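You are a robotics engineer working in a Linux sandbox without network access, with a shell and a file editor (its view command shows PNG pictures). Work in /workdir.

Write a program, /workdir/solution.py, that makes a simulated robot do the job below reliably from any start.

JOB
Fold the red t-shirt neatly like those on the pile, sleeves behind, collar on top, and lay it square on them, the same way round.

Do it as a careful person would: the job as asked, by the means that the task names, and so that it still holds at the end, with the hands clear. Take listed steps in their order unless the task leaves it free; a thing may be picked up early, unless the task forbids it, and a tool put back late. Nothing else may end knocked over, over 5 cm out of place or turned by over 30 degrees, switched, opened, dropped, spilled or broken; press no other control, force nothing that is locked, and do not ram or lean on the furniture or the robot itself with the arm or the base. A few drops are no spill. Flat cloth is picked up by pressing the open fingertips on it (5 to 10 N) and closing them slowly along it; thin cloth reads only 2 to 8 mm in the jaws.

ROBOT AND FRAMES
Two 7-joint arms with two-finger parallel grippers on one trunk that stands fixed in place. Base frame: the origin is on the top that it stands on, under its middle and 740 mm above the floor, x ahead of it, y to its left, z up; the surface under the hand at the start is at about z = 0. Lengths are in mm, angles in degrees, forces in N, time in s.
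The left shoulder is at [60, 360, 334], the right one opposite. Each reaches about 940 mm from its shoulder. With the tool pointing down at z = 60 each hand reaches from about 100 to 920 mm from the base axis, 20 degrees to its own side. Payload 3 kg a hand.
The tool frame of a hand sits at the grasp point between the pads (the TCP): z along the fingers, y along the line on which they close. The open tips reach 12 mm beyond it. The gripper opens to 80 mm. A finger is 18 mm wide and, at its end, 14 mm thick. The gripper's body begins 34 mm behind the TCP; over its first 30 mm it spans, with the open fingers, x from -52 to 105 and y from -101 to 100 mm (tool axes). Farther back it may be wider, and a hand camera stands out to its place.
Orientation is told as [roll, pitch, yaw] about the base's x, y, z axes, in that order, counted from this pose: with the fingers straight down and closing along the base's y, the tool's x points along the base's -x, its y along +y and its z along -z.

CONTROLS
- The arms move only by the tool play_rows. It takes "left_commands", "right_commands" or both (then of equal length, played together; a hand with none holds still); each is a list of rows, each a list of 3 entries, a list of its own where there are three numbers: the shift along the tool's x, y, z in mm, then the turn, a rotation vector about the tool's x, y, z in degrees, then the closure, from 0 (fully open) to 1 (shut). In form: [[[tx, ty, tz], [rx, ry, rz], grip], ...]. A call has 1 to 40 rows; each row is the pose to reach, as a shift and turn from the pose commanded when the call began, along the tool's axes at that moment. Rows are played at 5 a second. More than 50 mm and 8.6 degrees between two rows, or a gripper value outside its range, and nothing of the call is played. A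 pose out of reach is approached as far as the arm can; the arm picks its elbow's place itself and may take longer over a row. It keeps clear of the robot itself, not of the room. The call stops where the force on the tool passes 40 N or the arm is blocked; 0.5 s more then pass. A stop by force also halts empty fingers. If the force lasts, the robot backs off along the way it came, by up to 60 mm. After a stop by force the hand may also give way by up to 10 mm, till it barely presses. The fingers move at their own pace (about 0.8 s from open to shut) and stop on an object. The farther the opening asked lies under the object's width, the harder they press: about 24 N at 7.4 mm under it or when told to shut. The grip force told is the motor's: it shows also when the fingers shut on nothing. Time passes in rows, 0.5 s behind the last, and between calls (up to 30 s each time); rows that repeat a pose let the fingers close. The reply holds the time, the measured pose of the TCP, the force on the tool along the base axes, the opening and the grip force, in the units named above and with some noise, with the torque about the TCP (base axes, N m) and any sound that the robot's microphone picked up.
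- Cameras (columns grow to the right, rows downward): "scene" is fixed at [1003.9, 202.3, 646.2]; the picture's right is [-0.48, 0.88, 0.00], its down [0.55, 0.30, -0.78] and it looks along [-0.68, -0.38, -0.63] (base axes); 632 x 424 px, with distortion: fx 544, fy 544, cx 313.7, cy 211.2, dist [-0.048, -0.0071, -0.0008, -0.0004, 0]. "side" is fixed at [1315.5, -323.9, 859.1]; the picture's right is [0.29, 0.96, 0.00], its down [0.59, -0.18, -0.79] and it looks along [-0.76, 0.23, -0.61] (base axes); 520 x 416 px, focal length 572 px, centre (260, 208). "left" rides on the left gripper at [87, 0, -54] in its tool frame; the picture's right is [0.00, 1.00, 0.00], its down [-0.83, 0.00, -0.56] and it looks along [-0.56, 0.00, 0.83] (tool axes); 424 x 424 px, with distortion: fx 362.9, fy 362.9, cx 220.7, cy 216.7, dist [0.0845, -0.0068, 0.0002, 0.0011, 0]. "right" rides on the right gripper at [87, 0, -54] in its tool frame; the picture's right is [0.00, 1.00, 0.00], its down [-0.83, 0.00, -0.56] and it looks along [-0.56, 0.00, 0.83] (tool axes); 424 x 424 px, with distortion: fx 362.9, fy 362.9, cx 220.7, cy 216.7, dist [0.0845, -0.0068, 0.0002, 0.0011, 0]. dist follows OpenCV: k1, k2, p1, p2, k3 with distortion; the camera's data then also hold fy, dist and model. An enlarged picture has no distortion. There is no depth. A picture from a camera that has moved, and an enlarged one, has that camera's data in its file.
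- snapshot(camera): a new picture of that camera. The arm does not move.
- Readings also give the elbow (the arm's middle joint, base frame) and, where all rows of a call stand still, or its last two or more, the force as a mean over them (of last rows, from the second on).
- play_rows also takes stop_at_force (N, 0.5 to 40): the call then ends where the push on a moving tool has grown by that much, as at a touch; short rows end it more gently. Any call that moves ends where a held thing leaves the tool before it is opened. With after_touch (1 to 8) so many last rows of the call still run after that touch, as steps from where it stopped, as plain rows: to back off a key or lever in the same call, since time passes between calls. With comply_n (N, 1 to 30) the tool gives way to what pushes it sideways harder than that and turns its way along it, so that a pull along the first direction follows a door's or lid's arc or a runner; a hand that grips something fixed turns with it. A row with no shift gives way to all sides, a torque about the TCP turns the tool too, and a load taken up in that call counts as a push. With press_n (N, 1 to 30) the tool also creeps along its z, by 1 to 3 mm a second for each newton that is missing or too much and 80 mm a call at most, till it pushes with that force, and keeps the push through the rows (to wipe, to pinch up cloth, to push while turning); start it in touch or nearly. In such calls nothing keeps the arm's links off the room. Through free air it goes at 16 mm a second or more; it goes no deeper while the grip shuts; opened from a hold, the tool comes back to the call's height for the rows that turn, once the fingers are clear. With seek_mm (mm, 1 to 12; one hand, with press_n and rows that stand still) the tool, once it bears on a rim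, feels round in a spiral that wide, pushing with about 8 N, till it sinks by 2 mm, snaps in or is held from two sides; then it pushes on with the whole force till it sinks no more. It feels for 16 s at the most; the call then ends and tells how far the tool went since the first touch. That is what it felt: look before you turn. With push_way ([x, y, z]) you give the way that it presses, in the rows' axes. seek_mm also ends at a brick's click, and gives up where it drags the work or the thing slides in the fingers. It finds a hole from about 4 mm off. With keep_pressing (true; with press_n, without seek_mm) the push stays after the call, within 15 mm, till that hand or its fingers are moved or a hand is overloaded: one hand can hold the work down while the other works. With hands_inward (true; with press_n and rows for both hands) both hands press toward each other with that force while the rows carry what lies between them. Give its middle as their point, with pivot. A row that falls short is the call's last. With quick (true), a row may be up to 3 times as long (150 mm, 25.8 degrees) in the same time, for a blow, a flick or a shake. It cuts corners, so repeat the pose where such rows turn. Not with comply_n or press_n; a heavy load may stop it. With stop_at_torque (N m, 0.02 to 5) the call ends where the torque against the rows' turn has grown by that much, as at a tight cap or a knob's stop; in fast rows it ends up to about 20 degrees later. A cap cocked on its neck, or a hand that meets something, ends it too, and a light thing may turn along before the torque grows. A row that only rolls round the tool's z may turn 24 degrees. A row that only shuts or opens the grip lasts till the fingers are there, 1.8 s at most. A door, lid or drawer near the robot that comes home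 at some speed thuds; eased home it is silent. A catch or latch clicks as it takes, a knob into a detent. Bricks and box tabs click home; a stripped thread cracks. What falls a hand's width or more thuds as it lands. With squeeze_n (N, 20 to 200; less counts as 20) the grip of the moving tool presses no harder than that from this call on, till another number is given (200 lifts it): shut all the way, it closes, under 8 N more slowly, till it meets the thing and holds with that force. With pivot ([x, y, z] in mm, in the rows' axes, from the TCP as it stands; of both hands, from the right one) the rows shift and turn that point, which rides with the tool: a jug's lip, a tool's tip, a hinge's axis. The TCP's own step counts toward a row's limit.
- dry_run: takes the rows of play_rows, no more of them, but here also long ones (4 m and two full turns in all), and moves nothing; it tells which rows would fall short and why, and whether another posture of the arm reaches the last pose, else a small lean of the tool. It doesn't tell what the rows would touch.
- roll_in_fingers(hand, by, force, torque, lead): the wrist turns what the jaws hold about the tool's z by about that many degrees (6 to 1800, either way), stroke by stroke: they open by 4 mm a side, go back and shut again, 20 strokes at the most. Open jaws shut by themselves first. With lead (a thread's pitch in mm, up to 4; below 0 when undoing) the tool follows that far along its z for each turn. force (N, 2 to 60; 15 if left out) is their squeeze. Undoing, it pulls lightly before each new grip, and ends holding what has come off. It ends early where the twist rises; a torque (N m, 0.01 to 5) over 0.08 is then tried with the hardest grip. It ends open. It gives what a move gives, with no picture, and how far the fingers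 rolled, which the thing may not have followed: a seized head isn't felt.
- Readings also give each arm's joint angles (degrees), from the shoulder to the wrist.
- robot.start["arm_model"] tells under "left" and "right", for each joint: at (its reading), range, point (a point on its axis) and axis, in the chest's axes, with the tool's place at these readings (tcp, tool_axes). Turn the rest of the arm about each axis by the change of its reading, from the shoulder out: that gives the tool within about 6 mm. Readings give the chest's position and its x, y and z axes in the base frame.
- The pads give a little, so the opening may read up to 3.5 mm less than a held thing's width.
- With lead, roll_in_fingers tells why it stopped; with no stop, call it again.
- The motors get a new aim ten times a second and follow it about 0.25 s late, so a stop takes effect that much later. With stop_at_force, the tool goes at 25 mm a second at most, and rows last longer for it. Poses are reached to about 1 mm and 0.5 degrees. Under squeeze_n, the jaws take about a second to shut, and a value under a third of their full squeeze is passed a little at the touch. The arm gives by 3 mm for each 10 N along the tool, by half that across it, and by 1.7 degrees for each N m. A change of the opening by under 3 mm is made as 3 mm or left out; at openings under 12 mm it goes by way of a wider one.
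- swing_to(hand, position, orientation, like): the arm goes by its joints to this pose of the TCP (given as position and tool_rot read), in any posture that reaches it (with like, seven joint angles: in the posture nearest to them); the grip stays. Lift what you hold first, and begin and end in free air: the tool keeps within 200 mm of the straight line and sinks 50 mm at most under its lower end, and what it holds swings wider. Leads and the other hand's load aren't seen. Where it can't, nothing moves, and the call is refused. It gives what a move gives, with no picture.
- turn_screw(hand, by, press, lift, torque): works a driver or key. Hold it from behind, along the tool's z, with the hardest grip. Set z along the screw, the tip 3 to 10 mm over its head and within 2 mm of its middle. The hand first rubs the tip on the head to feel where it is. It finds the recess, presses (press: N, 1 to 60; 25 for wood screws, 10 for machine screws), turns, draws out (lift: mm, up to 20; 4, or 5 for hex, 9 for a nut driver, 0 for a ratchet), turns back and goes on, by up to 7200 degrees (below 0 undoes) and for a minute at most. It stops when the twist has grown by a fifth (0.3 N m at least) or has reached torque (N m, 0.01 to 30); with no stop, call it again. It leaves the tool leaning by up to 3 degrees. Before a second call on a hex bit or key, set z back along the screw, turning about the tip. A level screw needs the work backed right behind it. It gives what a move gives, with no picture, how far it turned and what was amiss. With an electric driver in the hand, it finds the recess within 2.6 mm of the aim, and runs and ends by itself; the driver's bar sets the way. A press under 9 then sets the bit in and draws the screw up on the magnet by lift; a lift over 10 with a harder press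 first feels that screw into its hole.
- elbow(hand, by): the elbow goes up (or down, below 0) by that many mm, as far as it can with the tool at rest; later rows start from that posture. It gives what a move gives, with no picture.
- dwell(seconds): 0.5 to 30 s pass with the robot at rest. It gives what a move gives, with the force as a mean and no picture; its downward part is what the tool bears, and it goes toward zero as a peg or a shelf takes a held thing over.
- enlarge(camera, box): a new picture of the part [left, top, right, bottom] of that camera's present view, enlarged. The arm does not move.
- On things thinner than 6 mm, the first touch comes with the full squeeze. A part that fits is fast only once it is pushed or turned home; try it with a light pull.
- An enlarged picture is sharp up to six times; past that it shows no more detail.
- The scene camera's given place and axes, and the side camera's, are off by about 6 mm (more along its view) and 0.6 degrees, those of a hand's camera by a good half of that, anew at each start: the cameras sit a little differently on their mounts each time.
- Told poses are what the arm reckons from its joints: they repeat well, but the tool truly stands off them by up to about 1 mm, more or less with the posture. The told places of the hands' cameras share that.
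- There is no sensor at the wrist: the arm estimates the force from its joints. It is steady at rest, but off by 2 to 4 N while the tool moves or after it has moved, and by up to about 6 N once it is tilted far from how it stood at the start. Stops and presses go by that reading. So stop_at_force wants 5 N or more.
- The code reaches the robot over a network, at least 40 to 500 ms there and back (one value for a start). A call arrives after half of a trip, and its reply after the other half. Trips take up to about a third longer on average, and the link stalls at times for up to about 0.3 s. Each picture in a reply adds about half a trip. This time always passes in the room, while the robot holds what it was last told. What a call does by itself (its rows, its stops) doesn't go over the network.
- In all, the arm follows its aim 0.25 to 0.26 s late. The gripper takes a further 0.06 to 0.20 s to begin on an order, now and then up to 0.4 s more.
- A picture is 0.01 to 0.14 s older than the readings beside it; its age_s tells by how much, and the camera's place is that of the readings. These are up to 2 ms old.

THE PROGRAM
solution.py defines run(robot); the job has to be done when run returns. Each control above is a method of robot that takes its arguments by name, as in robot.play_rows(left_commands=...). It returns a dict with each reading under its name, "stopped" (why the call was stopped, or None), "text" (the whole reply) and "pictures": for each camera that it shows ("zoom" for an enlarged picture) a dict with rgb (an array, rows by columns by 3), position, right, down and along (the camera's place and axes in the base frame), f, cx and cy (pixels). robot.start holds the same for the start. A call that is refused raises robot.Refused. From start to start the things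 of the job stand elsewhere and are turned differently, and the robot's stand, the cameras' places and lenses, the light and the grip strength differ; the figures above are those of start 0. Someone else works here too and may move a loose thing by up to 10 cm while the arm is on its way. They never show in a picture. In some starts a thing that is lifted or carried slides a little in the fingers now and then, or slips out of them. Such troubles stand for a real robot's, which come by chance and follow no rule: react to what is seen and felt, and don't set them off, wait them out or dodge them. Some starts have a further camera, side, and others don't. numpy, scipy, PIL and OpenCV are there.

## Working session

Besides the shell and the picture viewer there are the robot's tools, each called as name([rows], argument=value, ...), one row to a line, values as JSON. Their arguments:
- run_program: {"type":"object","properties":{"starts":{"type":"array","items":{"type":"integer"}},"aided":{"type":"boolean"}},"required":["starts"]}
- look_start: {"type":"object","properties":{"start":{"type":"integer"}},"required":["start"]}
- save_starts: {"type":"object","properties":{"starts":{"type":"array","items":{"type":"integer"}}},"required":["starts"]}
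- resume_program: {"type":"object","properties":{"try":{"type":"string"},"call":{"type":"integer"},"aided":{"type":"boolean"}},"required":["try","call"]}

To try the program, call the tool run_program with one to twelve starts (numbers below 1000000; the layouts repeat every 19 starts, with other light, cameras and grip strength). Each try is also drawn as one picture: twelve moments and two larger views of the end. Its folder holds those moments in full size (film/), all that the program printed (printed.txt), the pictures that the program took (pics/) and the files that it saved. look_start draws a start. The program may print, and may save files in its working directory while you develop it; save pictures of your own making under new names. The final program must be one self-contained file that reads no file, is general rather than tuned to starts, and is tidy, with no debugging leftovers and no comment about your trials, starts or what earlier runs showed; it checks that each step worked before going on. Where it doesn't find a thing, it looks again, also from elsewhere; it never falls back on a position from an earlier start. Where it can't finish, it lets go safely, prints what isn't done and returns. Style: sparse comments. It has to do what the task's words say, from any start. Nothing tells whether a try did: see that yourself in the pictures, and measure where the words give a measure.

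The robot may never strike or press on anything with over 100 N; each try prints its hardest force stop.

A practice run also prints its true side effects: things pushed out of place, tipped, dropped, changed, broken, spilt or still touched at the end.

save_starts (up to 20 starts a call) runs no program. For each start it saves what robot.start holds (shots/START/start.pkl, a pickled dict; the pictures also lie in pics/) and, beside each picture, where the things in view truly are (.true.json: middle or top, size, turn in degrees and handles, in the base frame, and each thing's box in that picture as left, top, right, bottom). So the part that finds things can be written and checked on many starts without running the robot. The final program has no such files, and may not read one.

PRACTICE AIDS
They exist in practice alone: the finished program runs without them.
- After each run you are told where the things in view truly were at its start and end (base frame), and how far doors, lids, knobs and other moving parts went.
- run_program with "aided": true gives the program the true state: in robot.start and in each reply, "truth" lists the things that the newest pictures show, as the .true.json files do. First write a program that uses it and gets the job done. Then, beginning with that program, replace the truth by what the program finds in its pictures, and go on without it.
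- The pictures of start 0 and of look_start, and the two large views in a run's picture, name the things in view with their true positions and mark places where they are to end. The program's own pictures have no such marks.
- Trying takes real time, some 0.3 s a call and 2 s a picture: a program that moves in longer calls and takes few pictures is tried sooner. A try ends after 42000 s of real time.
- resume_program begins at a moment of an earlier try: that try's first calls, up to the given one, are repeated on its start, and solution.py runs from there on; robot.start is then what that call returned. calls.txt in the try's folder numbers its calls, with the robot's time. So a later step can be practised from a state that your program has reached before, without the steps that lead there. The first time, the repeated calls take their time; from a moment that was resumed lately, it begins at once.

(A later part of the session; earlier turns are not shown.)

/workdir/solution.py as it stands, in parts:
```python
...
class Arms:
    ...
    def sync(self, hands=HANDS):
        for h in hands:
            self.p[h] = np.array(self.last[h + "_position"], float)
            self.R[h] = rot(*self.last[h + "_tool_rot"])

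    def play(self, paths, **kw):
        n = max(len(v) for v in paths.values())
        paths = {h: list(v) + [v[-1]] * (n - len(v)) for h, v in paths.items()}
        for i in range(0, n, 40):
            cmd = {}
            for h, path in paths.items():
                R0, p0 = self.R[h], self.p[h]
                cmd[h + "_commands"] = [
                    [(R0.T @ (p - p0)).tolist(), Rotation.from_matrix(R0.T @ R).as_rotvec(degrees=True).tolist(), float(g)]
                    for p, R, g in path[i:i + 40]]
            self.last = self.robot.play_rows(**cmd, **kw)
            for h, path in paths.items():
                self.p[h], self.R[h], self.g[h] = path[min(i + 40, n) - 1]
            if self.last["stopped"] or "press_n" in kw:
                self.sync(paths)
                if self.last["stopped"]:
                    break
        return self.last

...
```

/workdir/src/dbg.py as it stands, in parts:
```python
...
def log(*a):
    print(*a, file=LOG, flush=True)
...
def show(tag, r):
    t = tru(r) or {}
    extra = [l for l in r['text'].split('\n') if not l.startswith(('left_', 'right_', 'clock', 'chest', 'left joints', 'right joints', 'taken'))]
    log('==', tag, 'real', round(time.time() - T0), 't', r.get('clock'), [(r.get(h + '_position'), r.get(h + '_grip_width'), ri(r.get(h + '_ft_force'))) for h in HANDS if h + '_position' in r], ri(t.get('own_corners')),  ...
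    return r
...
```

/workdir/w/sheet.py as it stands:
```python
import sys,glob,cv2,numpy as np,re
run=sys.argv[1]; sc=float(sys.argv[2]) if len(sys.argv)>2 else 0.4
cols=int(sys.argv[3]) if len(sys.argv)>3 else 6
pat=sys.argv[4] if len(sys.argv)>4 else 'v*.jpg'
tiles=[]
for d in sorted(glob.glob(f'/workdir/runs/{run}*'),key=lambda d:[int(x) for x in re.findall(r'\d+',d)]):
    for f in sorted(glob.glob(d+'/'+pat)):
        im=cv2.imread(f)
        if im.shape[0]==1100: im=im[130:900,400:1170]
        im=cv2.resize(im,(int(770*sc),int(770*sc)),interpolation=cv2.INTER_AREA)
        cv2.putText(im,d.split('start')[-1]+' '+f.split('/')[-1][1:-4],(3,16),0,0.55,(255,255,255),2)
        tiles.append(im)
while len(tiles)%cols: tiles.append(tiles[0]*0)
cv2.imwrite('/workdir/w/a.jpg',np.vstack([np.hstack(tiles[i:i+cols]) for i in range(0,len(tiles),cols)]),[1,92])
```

```bash
cd /workdir && python3 -c "
import cv2,numpy as np
a=cv2.imread('runs/004_start1/v02_lay3.jpg')[250:750,620:1170]
b=cv2.imread('runs/004_start23/v03_lay3.jpg')[250:750,560:1110]
c=cv2.imread('runs/004_start0/v02_lay3.jpg')[220:720,500:1050]
d=cv2.imread('runs/004_start16/v02_lay2.jpg')[300:800,560:1110]
cv2.imwrite('w/a.jpg',cv2.resize(np.vstack([np.hstack([a,b]),np.hstack([c,d])]),None,fx=1.4,fy=1.4,interpolation=cv2.INTER_CUBIC))
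"; cat runs/004_start*/log.txt | grep -o "\(left\|right\) hand out of reach.*" | cut -c1-250 | head -12; cat runs/004_start1/calls.txt | awk '{printf "%s:%s ", $1,$2}'
```

```text
right hand out of reach, approached as far as the arm can: row 14 (row 14: joint 4 at its end (1 is at the shoulder); short by 20.0 mm and 0.0 degrees)', 'stops so far: 1, the hardest at 98 N']
right hand out of reach, approached as far as the arm can: row 10 (row 10: the arm would meet the other arm; short by 33.0 mm and 1.0 degrees)']
left hand out of reach, approached as far as the arm can: row 12 (row 12: the arm would meet the robot's body; short by 6.0 mm and 0.0 degrees)"]
right hand out of reach, approached as far as the arm can: row 10 (row 10: the arm would meet the other arm; short by 4.0 mm and 0.0 degrees)']
left hand out of reach, approached as far as the arm can: row 14 (row 14: joint 4 at its end (1 is at the shoulder); short by 34.0 mm and 0.0 degrees)']
right hand out of reach, approached as far as the arm can: row 11 (row 11: the arm would meet the robot's body; short by 25.0 mm and 0.0 degrees)", 'stops so far: 2, the hardest at 59 N']
right hand out of reach, approached as far as the arm can: row 12 (row 12: the arm would meet the robot's body; short by 36.0 mm and 0.0 degrees)", 'stops so far: 1, the hardest at 145 N']
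right hand out of reach, approached as far as the arm can: row 12 (row 12: the arm would meet the robot's body; short by 25.0 mm and 0.0 degrees)", 'stops so far: 1, the hardest at 153 N']
right hand out of reach, approached as far as the arm can: row 8 (row 8: the arm would meet the other arm; short by 22.0 mm and 1.0 degrees)']
right hand out of reach, approached as far as the arm can: row 1 (row 1: the arm would meet the other arm; short by 98.0 mm and 0.0 degrees)']
left hand out of reach, approached as far as the arm can: row 12 (row 12: joint 4 at its end (1 is at the shoulder); short by 9.0 mm and 0.0 degrees)', 'stops so far: 1, the hardest at 74 N']
right hand out of reach, approached as far as the arm can: row 14 (row 14: joint 4 at its end (1 is at the shoulder); short by 26.0 mm and 0.0 degrees)', 'stops so far: 1, the hardest at 122 N']
1:2.8 2:6.3 3:7.6 4:13.6 5:15.4 6:18.2 7:20.5 8:20.7 9:24.9 10:26.8 11:29.6 12:29.8 13:33.1 14:37.1 15:38.4 16:44.4 17:45.7 18:48.0 19:53.3 20:55.4 21:57.8 22:58.0 23:64.0 24:66.6 25:69.9 26:70.2 27:73.9 
```

View /workdir/w/a.jpg

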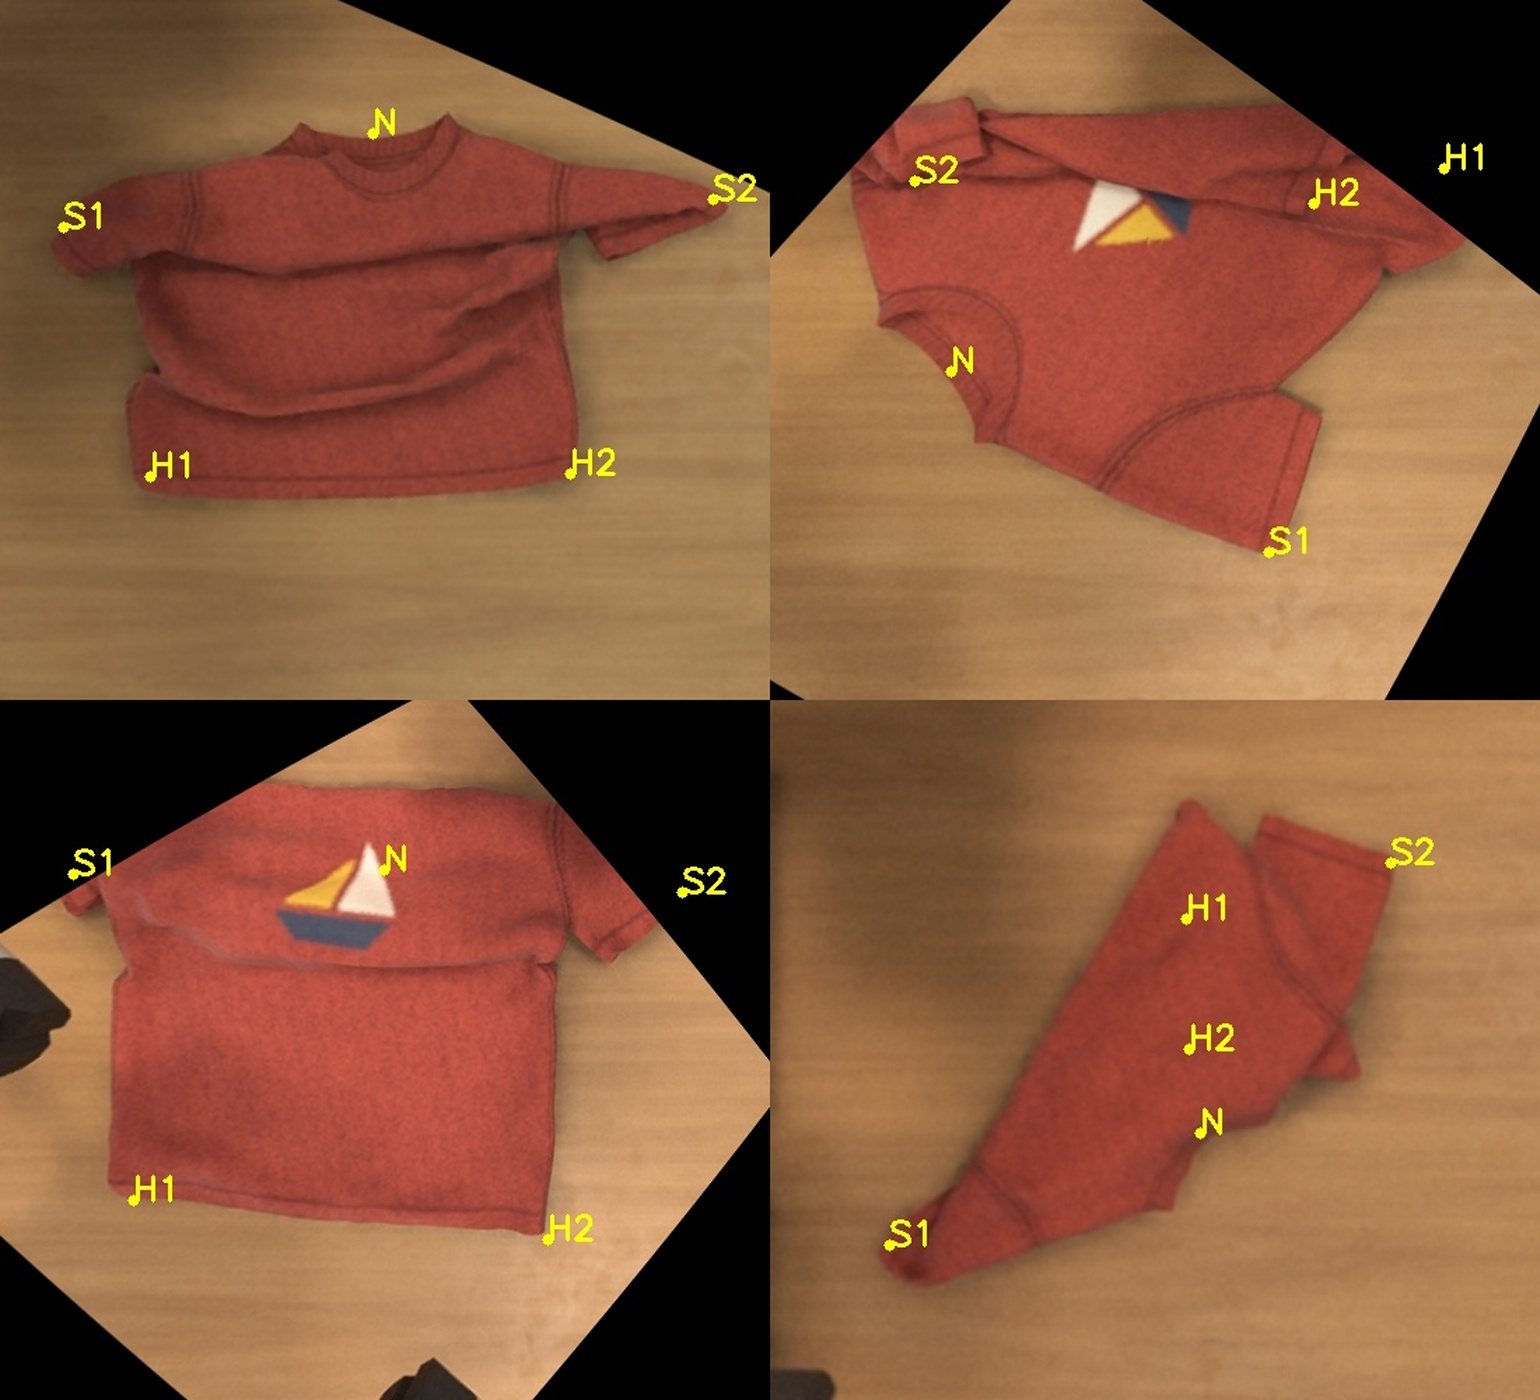

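```bash
cd /workdir
cat > src/p1_motion.py <<'E'
"""Spreads the red t-shirt, folds it like those on the pile and lays it on them."""
import itertools

import cv2
import numpy as np
from scipy import ndimage
from scipy.spatial import cKDTree
from scipy.spatial.transform import Rotation

# A pose is (x, y, z, yaw, pitch, roll, opening) in mm and degrees.
X, Y, Z, YAW, PITCH, ROLL, GAP = range(7)
HANDS = ("left", "right")
SIDE = {"left": 1, "right": -1}
OTHER = {"left": "right", "right": "left"}
SHOULDER = {h: np.array([60.0, 360.0 * SIDE[h], 334.0]) for h in HANDS}
PARK = {h: np.array([430.0, 500.0 * SIDE[h], 260.0, -25.0 * SIDE[h], 0, 0, 80]) for h in HANDS}
UPPER_ARM, FOREARM, WRIST_OFFSET, TOOL_LENGTH = 326.6, 392.8, 88.0, 207.0
HOVER = 105.0
EMPTY_GAP = 1.5


class Failed(Exception):
    pass


def unit(v):
    v = np.asarray(v, float)
    return v / (np.linalg.norm(v, axis=-1, keepdims=True) + 1e-9)


def length(v):
    return np.linalg.norm(v, axis=-1)


def heading(v):
    v = np.asarray(v)
    return np.degrees(np.arctan2(v[..., 1], v[..., 0]))


def way(angle):
    return np.stack([np.cos(np.radians(angle)), np.sin(np.radians(angle))], -1)


def wrap(angle, period=360.0):
    return (angle + period / 2) % period - period / 2


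def axes(poses):
    angles = poses[..., [ROLL, PITCH, YAW]]
    turned = Rotation.from_euler("xyz", angles.reshape(-1, 3), degrees=True).as_matrix()
    return turned.reshape(angles.shape + (3,)) * [-1, 1, -1]


def easy_yaw(hand, poses):
    """The yaw at which the last joint is in the middle of its range."""
    return heading(poses[..., :2] - SHOULDER[hand][:2]) - 45 * SIDE[hand]


def arm_model(hand, poses):
    """Balls that cover the arm, their radii, and the arm's margin (mm) to its own limits."""
    shoulder, tcp = SHOULDER[hand], poses[..., :3]
    tx, ty, tz = np.moveaxis(axes(poses), -1, 0)
    top = tcp - TOOL_LENGTH * tz
    elbow = shoulder + [0, 0, 300]
    for _ in range(2):
        back = elbow - top
        wrist = top + WRIST_OFFSET * unit(back - (back * tz).sum(-1, keepdims=True) * tz)
        reach = length(wrist - shoulder)[..., None]
        out = (wrist - shoulder) / reach
        along = np.clip((UPPER_ARM ** 2 - FOREARM ** 2 + reach ** 2) / (2 * reach), -UPPER_ARM, UPPER_ARM)
        elbow = shoulder + along * out + np.sqrt(UPPER_ARM ** 2 - along ** 2) * unit([0, 0, 1] - out[..., 2:] * out)
    palm = tcp - 65 * tz
    balls = np.stack([elbow, (2 * elbow + wrist) / 3, (elbow + 2 * wrist) / 3, wrist, top, tcp - 135 * tz,
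                      palm, palm + 68 * ty, palm - 68 * ty, palm + 90 * tx], -2)
    radii = np.array([85, 80, 80, 85, 58, 58, 54, 38, 38, 30])
    posts = [length(balls[..., 3:, :2] - at) - radii[3:] - radius
             for at, radius in (([0, 0], 30), (SHOULDER["left"][:2], 85), (SHOULDER["right"][:2], 85))]
    margin = np.min([reach[..., 0] - 220, 705 - reach[..., 0], length((wrist - shoulder)[..., :2]) - 140,
                     3 * (158 - abs(poses[..., YAW] - easy_yaw(hand, poses))), np.min(posts, axis=(0, -1))], axis=0)
    return balls, radii, margin


def room(poses):
    """Margin (mm) of simultaneous hand poses to the arms' limits and to each other."""
    models = [arm_model(h, p) for h, p in poses.items()]
    margin = np.min([m[2] for m in models], axis=0)
    if len(models) == 2:
        (a, radii, _), (b, _, _) = models
        gaps = length(a[..., :, None, :] - b[..., None, :, :]) - radii - radii[:, None]
        margin = np.minimum(margin, gaps.min((-1, -2)))
    return margin


def sweep(hand, start, end, steps=12):
    """Poses from start to end that swing round the shoulder, never closer to it than the ends."""
    share = np.linspace(0, 1, steps + 1)[1:]
    start, end = np.broadcast_arrays(start, end)
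    poses = start[..., None, :] + share[:, None] * (end - start)[..., None, :]
    a, b = (p[..., None, :2] - SHOULDER[hand][:2] for p in (start, end))
    radius = length(a) + share * (length(b) - length(a))
    poses[..., :2] = SHOULDER[hand][:2] + radius[..., None] * way(heading(a) + share * (heading(b) - heading(a)))
    return poses


def changed(pose, **values):
    pose = np.array(pose, float)
    for name, value in values.items():
        pose[..., ("x", "y", "z", "yaw", "pitch", "roll", "gap").index(name)] = value
    return pose


class Arms:
    def __init__(self, robot):
        self.robot, self.reading = robot, robot.start
        self.pose = {}
        for h in HANDS:
            pose = self.measured(h)
            pose[YAW] = easy_yaw(h, pose) + wrap(pose[YAW] - easy_yaw(h, pose))
            self.pose[h] = pose

    def measured(self, hand):
        r = self.reading
        return np.array([*r[hand + "_position"], *r[hand + "_tool_rot"][::-1], r[hand + "_grip_width"]], float)

    def holds(self, hand):
        return self.reading[hand + "_grip_width"] > EMPTY_GAP

    def play(self, rows, **options):
        """Plays one pose a row; tells whether all of them were reached."""
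        count = len(next(iter(rows.values())))
        for part in np.array_split(np.arange(count), -(-count // 40)):
            commands = {}
            for h in rows:
                poses, frame = np.asarray(rows[h])[part], axes(self.pose[h])
                shifts = (poses[:, :3] - self.pose[h][:3]) @ frame
                turns = Rotation.from_matrix(frame.T @ axes(poses)).as_rotvec(degrees=True)
                grips = np.clip(1 - poses[:, GAP] / 80, 0, 1)
                commands[h + "_commands"] = [list(row) for row in zip(shifts.tolist(), turns.tolist(), grips.tolist())]
            self.reading = self.robot.play_rows(**commands, **options)
            reached = not self.reading["stopped"]
            for h in rows:
                aim, now = np.array(rows[h][part[-1]], float), self.measured(h)
                off = wrap(now[YAW:GAP] - aim[YAW:GAP])
                if self.reading["stopped"] or abs(off).max() > 1.5:
                    aim[YAW:GAP] += off
                if "press_n" not in options and (length(now[:3] - aim[:3]) > 12 or abs(off).max() > 6):
                    reached = False
                aim[:3] = now[:3]
                self.pose[h] = aim
            if not reached:
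                return False
        return True

    def timed(self, paths, speed):
        """Rows along the paths, easing in and out, at about that speed (mm/s) at most."""
        paths = {h: np.vstack([self.pose[h], p]) for h, p in paths.items()}
        steps = np.array([np.diff(p, axis=0) for p in paths.values()])
        turning = abs(steps[..., YAW]) + length(steps[..., PITCH:GAP])
        cost = np.maximum(length(steps[..., :3]) / (speed / 5), turning / 8.2).max(0) + 1e-6
        at = np.r_[0, np.cumsum(cost)]
        pace = np.r_[0.5, np.ones(max(0, int(np.ceil(at[-1] - 1.4)))), 0.65, 0.25]
        times = np.cumsum(pace) / pace.sum() * at[-1]
        return {h: np.stack([np.interp(times, at, column) for column in p.T], 1) for h, p in paths.items()}

    def follow(self, paths, speed=235):
        return self.play(self.timed(paths, speed))

    def travel(self, goals):
        """Takes the empty hands to the goals, parking one that has none, in an order that keeps them apart."""
        low = {h: [changed(p, z=HOVER)] for h, p in self.pose.items() if p[Z] < HOVER - 10}
        if low:
            self.follow(low)
        goals = {h: goals.get(h, PARK[h]) for h in HANDS}
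        routes = [[goals]]
        for h in HANDS:
            routes += [[{**goals, h: self.pose[h]}, goals], [{**goals, h: PARK[h]}, goals],
                       [{**self.pose, h: PARK[h]}, {**goals, h: PARK[h]}, goals]]
        best = None
        for route in routes:
            stops = [self.pose] + route
            paths = {h: np.vstack([sweep(h, a[h], b[h]) for a, b in zip(stops, route)]) for h in HANDS}
            score = min(room(paths).min(), 25) - 5 * len(route)
            if best is None or score > best[0]:
                best = score, paths
        return self.follow(best[1])
E
cat > src/p2_vision.py <<'E'


# Pictures are redrawn as seen from straight above, on a grid over the table.
CELL = 2.0
ORIGIN = np.array([-200.0, -900.0])
GRID = np.dstack(np.mgrid[0:600, 0:900]) * CELL + ORIGIN


def project(picture, points):
    rays = np.asarray(points, float) - picture["position"]
    depth = rays @ picture["along"]
    depth = np.where(depth > 1, depth, np.nan)
    x, y = rays @ picture["right"] / depth, rays @ picture["down"] / depth
    k1, k2, p1, p2, k3 = picture.get("dist", np.zeros(5))
    r = np.where(x * x + y * y < 1.5, x * x + y * y, np.nan)
    k = 1 + r * (k1 + r * (k2 + r * k3))
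    x, y = x * k + 2 * p1 * x * y + p2 * (r + 2 * x * x), y * k + p1 * (r + 2 * y * y) + 2 * p2 * x * y
    return np.stack([picture["f"] * x + picture["cx"], picture.get("fy", picture["f"]) * y + picture["cy"]], -1)


def sample(layer, points, outside=0.0):
    cells = np.moveaxis((np.asarray(points, float)[..., None, :2] - ORIGIN) / CELL, -1, 0)
    return ndimage.map_coordinates(np.asarray(layer, np.float32), cells, order=1, cval=outside)[..., 0]


def morph(mask, operation, size):
    cells = int(size / CELL) | 1
    disc = cv2.getStructuringElement(cv2.MORPH_ELLIPSE, (cells, cells))
    return cv2.morphologyEx(mask.astype(np.uint8), operation, disc) > 0


def largest(mask):
    labels, count = ndimage.label(mask)
    return labels == 1 + np.argmax(np.bincount(labels.ravel())[1:]) if count else mask


def depth_in(mask):
    """Distance (mm) to the mask's border, negative outside."""
    inside, outside = (cv2.distanceTransform(m.astype(np.uint8), cv2.DIST_L2, 5) for m in (mask, ~mask))
    return np.where(mask, inside - 0.5, 0.5 - outside) * CELL


def area(mask):
    return mask.sum() * CELL ** 2


def resampled(polygon, spacing):
    closed = np.vstack([polygon, polygon[:1]])
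    at = np.r_[0, np.cumsum(length(np.diff(closed, axis=0)))]
    count = int(at[-1] / spacing)
    marks = (np.arange(count) + 0.5) * at[-1] / count
    points = np.stack([np.interp(marks, at, column) for column in closed.T], 1)
    tangents = unit(np.roll(points, -1, 0) - np.roll(points, 1, 0))
    sense = np.sign(cv2.contourArea(points.astype(np.float32), True))
    return points, sense * tangents[:, ::-1] * [1, -1]


def outline(mask, spacing=4.0):
    """Points along the mask's border and their outward normals."""
    contours, _ = cv2.findContours(mask.astype(np.uint8), cv2.RETR_EXTERNAL, cv2.CHAIN_APPROX_NONE)
    border = max(contours, key=len)[:, 0, ::-1] * CELL + ORIGIN
    points, normals = resampled(ndimage.gaussian_filter1d(border, 1.5, axis=0, mode="wrap"), spacing)
    return points + normals * CELL / 2, normals


class View:
    """A picture mapped onto a level plane, and the things told apart in it by colour."""

    def __init__(self, picture, height=4.0, from_hand=True):
        self.picture = picture
        rgb = np.ascontiguousarray(picture["rgb"])
        pixels = project(picture, np.dstack([GRID, np.full(GRID.shape[:2], height)]))
        u, v = np.moveaxis(np.nan_to_num(pixels, nan=-9).astype(np.float32) - 0.5, -1, 0)
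        self.rgb = cv2.remap(rgb, u, v, cv2.INTER_LINEAR)
        u, v = u / (rgb.shape[1] - 1), v / (rgb.shape[0] - 1)
        self.seen = (u > 0) & (u < 1) & (v > 0) & (v < 1)
        if from_hand:
            self.seen &= (v < 0.71) | (abs(u - 0.5) < 0.27)  # the open fingers hide the lower corners
        r, g, b = np.moveaxis(np.log(cv2.GaussianBlur(self.rgb.astype(np.float32), (0, 0), 0.6) + 6), -1, 0)
        self.warm, self.yellow, self.light = r - g, g - b, g
        self.red = self.seen & (self.warm - self.yellow > 0.27) & (self.warm > 0.4)
        cloth = largest(morph(self.red, cv2.MORPH_OPEN, 10))
        self.shirt = ndimage.binary_fill_holes(self.red & morph(cloth, cv2.MORPH_DILATE, 10))

    def shows_all(self, mask):
        return area(mask) > 8000 and self.seen[morph(mask, cv2.MORPH_DILATE, 10)].all()

    def wood(self):
        return self.seen & ~self.red & (self.yellow > 0.27) & (self.warm > 0.12)

    def pile(self):
        cool = self.seen & ((self.yellow < -0.08) | (self.warm < -0.12))
        return ndimage.binary_fill_holes(largest(morph(cool, cv2.MORPH_OPEN, 22)))
E
cat > w/col.py <<'E'
exec(open('src/p1_motion.py').read()+open('src/p2_vision.py').read())
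import pickle,json,glob
for s in range(19):
    d=pickle.load(open(f'shots/{s}/start.pkl','rb'))
    T={t['name']:t for f in glob.glob(f'shots/{s}/pics/*.true.json') for t in json.load(open(f))['things']}
    for c in ['left','right','scene']:
        v=View(d['pictures'][c],15,c!='scene')
        o=[]
        sc=np.array(T['small red t-shirt']['centre'][:2]); pc=np.array(T['folded blue t-shirt']['centre'][:2])
        ax=way(T['folded blue t-shirt']['yaw'])
        u=(GRID-pc)@ax
        for n,m in [('red',length(GRID-sc)<60),('blue',length(GRID-pc)<70),('wood',(length(GRID-sc)>160)&(length(GRID-sc)<250)&(u<80)),('floor',(u>150)&(u<200))]:
            m=m&v.seen
            if m.sum()>100 and not(n=='floor' and c=='scene'): o.append(f"{n} {np.median(v.warm[m]):.2f} {np.median(v.yellow[m]):.2f} {np.exp(np.median(v.light[m])):.0f}")
        if c!='scene' or s in(4,17): print(s,c,' | '.join(o))
E
python3 w/col.py
```

```text
0 left red 0.79 0.17 81 | wood 0.26 0.32 172 | floor 0.10 0.08 148
0 right blue -0.12 -0.13 142 | wood 0.29 0.33 168 | floor 0.12 0.09 164
1 left red 0.70 0.17 73 | wood 0.22 0.38 150 | floor 0.03 0.09 140
1 right blue -0.17 -0.12 112 | wood 0.28 0.36 108 | floor 0.07 0.11 133
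2 left floor 0.13 0.14 152
2 right blue -0.19 -0.14 131 | floor 0.05 0.09 160
3 left wood 0.20 0.33 205 | floor 0.04 0.06 187
3 right blue -0.15 -0.07 162 | wood 0.26 0.39 175 | floor 0.09 0.14 178
4 left wood 0.22 0.32 139 | floor 0.04 0.05 130
4 right red 0.75 0.15 70 | blue -0.21 -0.18 135 | wood 0.21 0.32 153 | floor 0.04 0.06 151
4 scene red 0.60 0.12 142 | blue -0.21 -0.08 240 | wood 0.00 0.35 259
5 left red 0.74 0.17 76 | wood 0.24 0.35 166 | floor 0.07 0.08 144
5 right blue -0.18 -0.13 113 | wood 0.25 0.34 131 | floor 0.06 0.09 151
6 left wood 0.29 0.42 150 | floor 0.09 0.11 143
6 right red 0.84 0.24 61 | blue -0.13 -0.11 104 | wood 0.32 0.43 113 | floor 0.11 0.12 125
7 left red 0.77 0.20 67 | wood 0.24 0.39 144 | floor 0.07 0.11 131
7 right red 0.85 0.26 63 | blue -0.12 -0.08 112 | wood 0.31 0.41 125 | floor 0.13 0.16 113
8 left red 0.80 0.17 69 | wood 0.27 0.35 165 | floor 0.09 0.08 147
8 right blue -0.11 -0.10 149 | wood 0.31 0.40 166 | floor 0.13 0.13 160
9 left wood 0.26 0.35 165 | floor 0.08 0.06 168
9 right red 0.79 0.18 84 | blue -0.16 -0.15 151 | wood 0.27 0.35 178 | floor 0.08 0.06 166
10 left floor 0.08 0.11 163
10 right blue -0.16 -0.15 117 | wood 0.27 0.37 137 | floor 0.09 0.07 121
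11 left wood 0.21 0.33 137 | floor 0.03 0.04 123
11 right red 0.79 0.16 58 | blue -0.17 -0.17 114 | wood 0.28 0.34 108 | floor 0.07 0.06 131
12 left wood 0.23 0.41 149 | floor 0.04 0.10 138
12 right blue -0.13 -0.10 117 | wood 0.31 0.40 124 | floor 0.12 0.14 135
13 left red 0.78 0.20 95 | wood 0.23 0.36 208 | floor 0.10 0.10 190
13 right blue -0.19 -0.17 143 | wood 0.23 0.30 162 | floor 0.05 0.05 160
14 left red 0.71 0.18 71 | wood 0.27 0.39 182 | floor 0.09 0.13 161
14 right red 0.81 0.23 68 | blue -0.15 -0.10 134 | wood 0.29 0.43 143 | floor 0.08 0.12 147
15 left red 0.76 0.18 73 | wood 0.27 0.38 157 | floor 0.08 0.10 146
15 right red 0.77 0.15 61 | blue -0.20 -0.18 114 | wood 0.23 0.33 129 | floor 0.05 0.06 122
16 left red 0.78 0.19 87 | wood 0.29 0.39 165 | floor 0.11 0.10 149
16 right red 0.83 0.21 66 | blue -0.14 -0.14 120 | wood 0.29 0.33 111 | floor 0.09 0.09 139
17 left wood 0.26 0.35 164 | floor 0.07 0.05 154
17 right red 0.79 0.16 63 | blue -0.18 -0.15 130 | wood 0.26 0.35 129 | floor 0.07 0.06 148
17 scene red 0.72 0.14 89 | wood 0.29 0.36 173
18 left 
18 right blue -0.18 -0.17 118 | wood 0.27 0.37 137 | floor 0.06 0.05 130
```

```bash
cd /workdir && python3 - <<'E'
s=open('src/p2_vision.py').read()
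s=s.replace("(self.yellow > 0.27) & (self.warm > 0.12)","(self.warm + self.yellow > 0.43)")
s=s.replace("cool = self.seen & ((self.yellow < -0.08) | (self.warm < -0.12))","cool = self.seen & (self.warm < -0.04)")
open('src/p2_vision.py','w').write(s)
E
cat > src/p3_shirt.py <<'E'


# The flat shirt: across and up from the middle of its hem, in mm.
HEM, ARMPIT, CUFF_LOW, CUFF_TOP, SEAM, COLLAR, NAPE = HALF_PATTERN = np.array(
    [[157, 0], [157, 255], [203, 243], [250, 338], [140, 393], [55, 440], [20, 428]], float)
MIRROR = np.array([-1.0, 1.0])
PATTERN = np.vstack([HALF_PATTERN, HALF_PATTERN[::-1] * MIRROR])
EDGE, EDGE_NORMALS = resampled(PATTERN, 8.0)


class Frame:
    """Place and direction of a shirt on the table; angle is the way from hem to collar."""

    def __init__(self, origin, angle):
        self.origin, self.angle = np.asarray(origin, float), angle
        self.up, self.across = way(angle), way(np.asarray(angle) - 90)

    def place(self, points):
        points = np.asarray(points, float)
        return self.origin + points[..., :1] * self.across + points[..., 1:2] * self.up

    def local(self, points):
        shift = np.asarray(points)[..., :2] - self.origin
        return np.stack([shift @ self.across, shift @ self.up], -1)


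class Fit(Frame):
    """The pattern laid on the part of an outline that follows it."""

    def __init__(self, origin, angle, border, normals, tree, depth):
        for reach in (16, 12, 9, 7, 7):
            super().__init__(origin, angle)
            edge = self.place(EDGE)
            distance, nearest = tree.query(edge)
            facing = (normals[nearest] * (self.place(EDGE_NORMALS) - origin)).sum(1) > 0.85
            use = facing & (distance < reach)
            if use.sum() < 8:
                break
            middle, n = edge[use].mean(0), normals[nearest[use]]
            arms = edge[use] - middle
            system = np.c_[n, (arms[:, 0] * n[:, 1] - arms[:, 1] * n[:, 0]) / 100]
            error = ((border[nearest[use]] - edge[use]) * n).sum(1)
            step = np.linalg.solve(system.T @ system + 0.5 * np.eye(3), system.T @ error)
            angle = angle + np.degrees(step[2] / 100)
            origin = Frame(middle + step[:2], angle).place(-self.local(middle))
        self.on_edge = facing & (distance < 10)
        self.cover = sample(depth, edge, -99)
        self.score = (facing * np.exp(-(distance / 7) ** 2)).mean()

    def shows(self, point, radius):
        """Share of the pattern's edge round that point which lies on the outline."""
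        return self.on_edge[length(EDGE - point) < radius].mean()


def fit_pattern(mask):
    border, normals = outline(mask)
    tree, depth, middle = cKDTree(border), depth_in(mask), border.mean(0)
    centre = np.array([0, COLLAR[1] / 2])
    peaks = []
    for angle in range(0, 360, 3):
        turned = Frame([0, 0], angle)
        i, j = np.nonzero(normals @ turned.place(EDGE_NORMALS).T > 0.97)
        shifts = border[i] - middle - turned.place(EDGE - centre)[j]
        votes = np.histogram2d(*shifts.T, bins=100, range=[[-300, 300]] * 2)[0]
        votes = cv2.GaussianBlur(votes, (0, 0), 1.0)
        cell = np.array(np.unravel_index(votes.argmax(), votes.shape))
        peaks.append((votes.max(), angle, middle + cell * 6 - 297 - turned.place(centre)))
    peaks.sort(key=lambda peak: -peak[0])
    fits = [Fit(origin, angle, border, normals, tree, depth) for _, angle, origin in peaks[:40]]
    return sorted(fits, key=lambda fit: -fit.score)
E
cat > w/lib.py <<'E'
import glob,json,sys,re,pickle
exec(''.join(open(f).read() for f in sorted(glob.glob('/workdir/src/p[0-9]*.py'))))
def loadpic(f):
    p=json.load(open(f[:-4]+'.json'))
    p={k:(np.array(v) if isinstance(v,list) else v) for k,v in p.items()}
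    p['rgb']=cv2.imread(f)[:,:,::-1].copy()
    return p
def px(p,k=1): return np.round((np.asarray(p)[...,:2]-ORIGIN)[...,::-1]/CELL*k).astype(np.int32)
def tile(tiles,cols,name='/workdir/w/a.jpg'):
    tiles=list(tiles)
    while len(tiles)%cols: tiles.append(tiles[0]*0)
    cv2.imwrite(name,np.vstack([np.hstack(tiles[i:i+cols]) for i in range(0,len(tiles),cols)]),[1,92])
def crop(im,c,half,size):
    x,y=px(c); h=int(half/CELL)
    im=cv2.copyMakeBorder(im,h,h,h,h,0)
    return cv2.resize(im[y:y+2*h,x:x+2*h],(size,size),interpolation=cv2.INTER_AREA if size<2*h else cv2.INTER_CUBIC)
E
cat > w/tfit.py <<'E'
exec(open('/workdir/w/lib.py').read())
import time
T=[]
for f in sorted(glob.glob('runs/004*/pics/*left.png')):
    if '000_' in f: continue
    v=View(loadpic(f))
    if area(v.shirt)<30000: continue
    t=time.time(); F=fit_pattern(v.shirt)[0]; t=time.time()-t
    im=v.rgb[:,:,::-1].copy()
    cv2.polylines(im,[px(outline(v.shirt)[0])],True,(255,255,255),1)
    for q,o in zip(px(F.place(EDGE)),F.on_edge): cv2.circle(im,tuple(map(int,q)),1,(0,255,0) if o else (255,0,0),-1)
    im=crop(im,GRID[v.shirt].mean(0),330,250)
    cv2.putText(im,f'{F.score:.2f} {t:.2f}s',(3,14),0,0.5,(255,255,255),1)
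    T.append(im)
tile(T,8)
E
python3 w/tfit.py
```

```text
(no output)
```

View /workdir/w/a.jpg

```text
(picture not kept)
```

```bash
cd /workdir && cat > src/p4_plan.py <<'E'


# A track lists (x, y, z, heading of the closing line) for one pinch, from taking hold to letting go.
TOUCH, LET_GO = 14.0, 22.0


def waypoint(xy, z, closing):
    xy = np.asarray(xy, float)
    return np.stack(np.broadcast_arrays(xy[..., 0], xy[..., 1], z, closing), -1)


def track(*waypoints):
    return np.stack(np.broadcast_arrays(*waypoints), -2)


def hand_choices(tracks):
    for hands in itertools.permutations(HANDS, len(tracks)):
        for turns in itertools.product((-90, 90), repeat=len(tracks)):
            poses, strain = {}, 0
            for hand, turn, path in zip(hands, turns, tracks):
                pose = np.concatenate([path + [0, 0, 0, turn], np.zeros(path.shape[:-1] + (3,))], -1)
                off = (pose[..., YAW] - easy_yaw(hand, pose)).mean(-1)
                pose[..., YAW] += (wrap(off) - off)[..., None]
                poses[hand], strain = pose, strain + abs(wrap(off)) / 40
            yield np.minimum(room(poses).min(-1), 40) - strain, poses


def best_room(tracks):
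    return np.max([margin for margin, _ in hand_choices(tracks)], axis=0)


def assign_hands(tracks):
    return max(hand_choices(tracks), key=lambda choice: choice[0])


def fold_track(frame, start, end, rise, closing, last=LET_GO, steps=8):
    share = np.linspace(0, np.pi, steps + 1)
    return track(*(waypoint(frame.place(start + (np.array(end) - start) * (1 - np.cos(t)) / 2),
                            TOUCH + (last - TOUCH) * t / np.pi + rise * np.sin(t), frame.angle + closing)
                   for t in share))


def side_fold(frame, side, width, steps=8):
    tracks = []
    for point in (HEM + [-18, 25], CUFF_TOP + [-30, -5]):
        flap = point[0] - width / 2
        end = [width / 2 - flap + 4, point[1]]
        tracks.append(fold_track(frame, point * [side, 1], np.multiply(end, [side, 1]), 0.7 * flap, 90, 26, steps))
    return tracks


def top_fold(frame, width, top, steps=8):
    grip = top - 50
    return [fold_track(frame, [side * (width / 2 - 22), grip], [side * (width / 2 - 22), top - grip],
                       0.75 * (grip - top / 2), 0, 34, steps) for side in (-1, 1)]


def folding_room(frame, width):
    folds = [side_fold(frame, 1, width, 2), side_fold(frame, -1, width, 2), top_fold(frame, width, COLLAR[1], 2)]
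    return np.min([best_room(tracks) for tracks in folds], axis=0)


def placements(clearance, footprint, keep=1500):
    """Frames in which the footprint lies best on the free table, and its clearance in each."""
    middle = footprint.mean(0)
    spots = GRID[::8, ::8][clearance[::8, ::8] > 0.55 * clearance.max()]
    angles = np.tile(np.arange(-180, 180, 7.5), len(spots))
    origins = Frame(np.repeat(spots, 48, axis=0), angles).place(-middle)
    rim = np.vstack([footprint, resampled(footprint, 50)[0]])
    clear = sample(clearance, Frame(origins[:, None], angles[:, None]).place(rim), -99).min(1)
    best = np.argsort(-np.minimum(clear, 25) + np.random.default_rng(0).random(len(clear)))[:keep]
    return Frame(origins[best], angles[best]), clear[best]


def hang_tracks(frame, point, closing, reach):
    """Lifts one point and lays the cloth out behind it, so that the point ends at the frame's origin."""
    turned = closing + wrap(frame.angle - closing, 180)
    start = frame.place([0, -reach - 50])
    return [track(waypoint(point, TOUCH, closing), waypoint(point, 150, closing), waypoint(start, reach + 30, turned),
                  waypoint(frame.place([0, -0.55 * reach]), 0.57 * reach, turned), waypoint(frame.origin, LET_GO, turned))]


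def spread_tracks(frame, points, span, drop, flip):
    """Lifts two points, left and right as seen from the cloth, and lays the cloth out behind the frame's origin."""
    middle, across = np.mean(points, 0), points[1] - points[0]
    before = heading(across) + 90
    after = before + wrap(frame.angle + 180 * flip - before)
    start = frame.place([0, -drop - 45])
    tracks = []
    for side, point in zip((-1, 1), points):
        def held(centre, z, share):
            angle = before + share * (after - before)
            return waypoint(centre + side * way(angle - 90) * (share * span + (1 - share) * length(across)) / 2, z, angle)
        rising = [held(middle + s * (start - middle), 150 + s ** 0.6 * (drop - 115), s) for s in (0.25, 0.5, 0.75, 1)]
        tracks.append(track(waypoint(point, TOUCH, before), waypoint(point, 150, before), *rising,
                            held(frame.place([0, -0.6 * drop]), 0.6 * drop, 1), held(frame.origin, LET_GO, 1)))
    return tracks
E
cat > w/tplan.py <<'E'
exec(open('/workdir/w/lib.py').read())
import time
def freemap(o,ang):
    c,s=np.cos(np.radians(ang)),np.sin(np.radians(ang))
    T=GRID@np.array([[c,-s],[s,c]])+o
    x,y=T[...,0],T[...,1]
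    box=lambda a,b,c,d:(x>a)&(x<b)&(y>c)&(y<d)
    f=box(-150,735,-630,670)&~box(235,495,-515,-345)&~box(235,495,285,455)&~box(520,713,-563,-333)
    for at,r in(([0,0],50),([60,360],90),([60,-360],90)): f&=length(GRID-at)>r
    return f
if __name__=='__main__':
  for o,ang in [((0,0),0),((0,-100),0),((50,-50),0),((50,100),0),((350,200),45)]:
    cl=depth_in(freemap(np.array(o),ang))
    t=time.time()
    F,c=placements(cl,PATTERN)
    r=folding_room(F,185)
    sc=np.minimum(r,c)
    print(o,time.time()-t,c.min(),c.max())
    for a in range(-180,180,30):
        m=np.where(abs(wrap(F.angle-a))<=15,sc,-999); i=m.argmax()
        if m[i]>-40: print('   ',F.angle[i],F.origin[i].round(),round(r[i]),round(c[i]))
E
python3 w/tplan.py
```

```text
(0, 0) 0.9546670913696289 24.719881 88.57143
    -180.0 [596. -20.] 25 55
    -165.0 [649. 106.] 24 25
    -135.0 [556. 144.] 5 30
    -75.0 [314. 125.] -34 31
    -45.0 [276.  96.] 14 25
    -15.0 [231.  10.] 24 26
    0.0 [172.  -4.] 25 42
    15.0 [231. -82.] 24 38
    45.0 [ 292. -184.] -4 27
    75.0 [ 266. -181.] -37 27
    135.0 [ 556. -200.] 16 34
    165.0 [ 665. -146.] 25 29
(0, -100) 0.8082022666931152 24.633024 89.42857
    -172.5 [625.  83.] 25 36
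    -165.0 [665. 170.] 25 29
    -135.0 [540. 240.] 23 34
    -105.0 [438. 317.] -34 27
    -45.0 [276. 208.] -8 37
    -15.0 [263. 122.] 24 26
    7.5 [207.  21.] 25 50
    15.0 [231.  30.] 25 26
    45.0 [276. -56.] 14 25
    75.0 [ 330. -101.] -32 45
    135.0 [ 540. -104.] -2 30
    165.0 [633. -50.] 24 32
(50, -50) 0.848743200302124 24.352032 86.57143
    -180.0 [596.  -4.] 25 41
    -165.0 [617. 122.] 24 27
    -135.0 [540. 192.] 17 32
    -75.0 [266. 173.] -36 29
    -45.0 [244. 160.] 7 25
    -15.0 [215.  74.] 24 28
    0.0 [156.  -4.] 25 29
    15.0 [215.  -2.] 24 31
    45.0 [ 244. -152.] 8 25
    75.0 [ 314. -133.] -35 29
    135.0 [ 540. -136.] 5 34
    165.0 [617. -98.] 24 27
(50, 100) 0.9472854137420654 23.063532 75.94556
    -180.0 [ 660. -100.] 5 25
    -157.5 [589.  47.] -4 26
    -135.0 [540.  48.] -18 26
    -75.0 [330.  93.] -31 26
    -60.0 [258.  79.] -10 27
    -15.0 [215. -22.] 25 31
    -7.5 [207. -29.] 25 35
    15.0 [ 215. -146.] -15 25
    105.0 [ 454. -373.] -26 31
    135.0 [ 540. -248.] 23 27
    135.0 [ 540. -248.] 23 27
(350, 200) 0.8528034687042236 -18.680313 31.973185
    -165.0 [505. -70.] -35 -10
    -150.0 [507.   2.] -13 -15
    -52.5 [210.  74.] -11 -18
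    -37.5 [106.  50.] -25 -17
    37.5 [ 122. -314.] -35 -13
    135.0 [ 492. -280.] -16 -14
    150.0 [ 491. -154.] -8 -7
```

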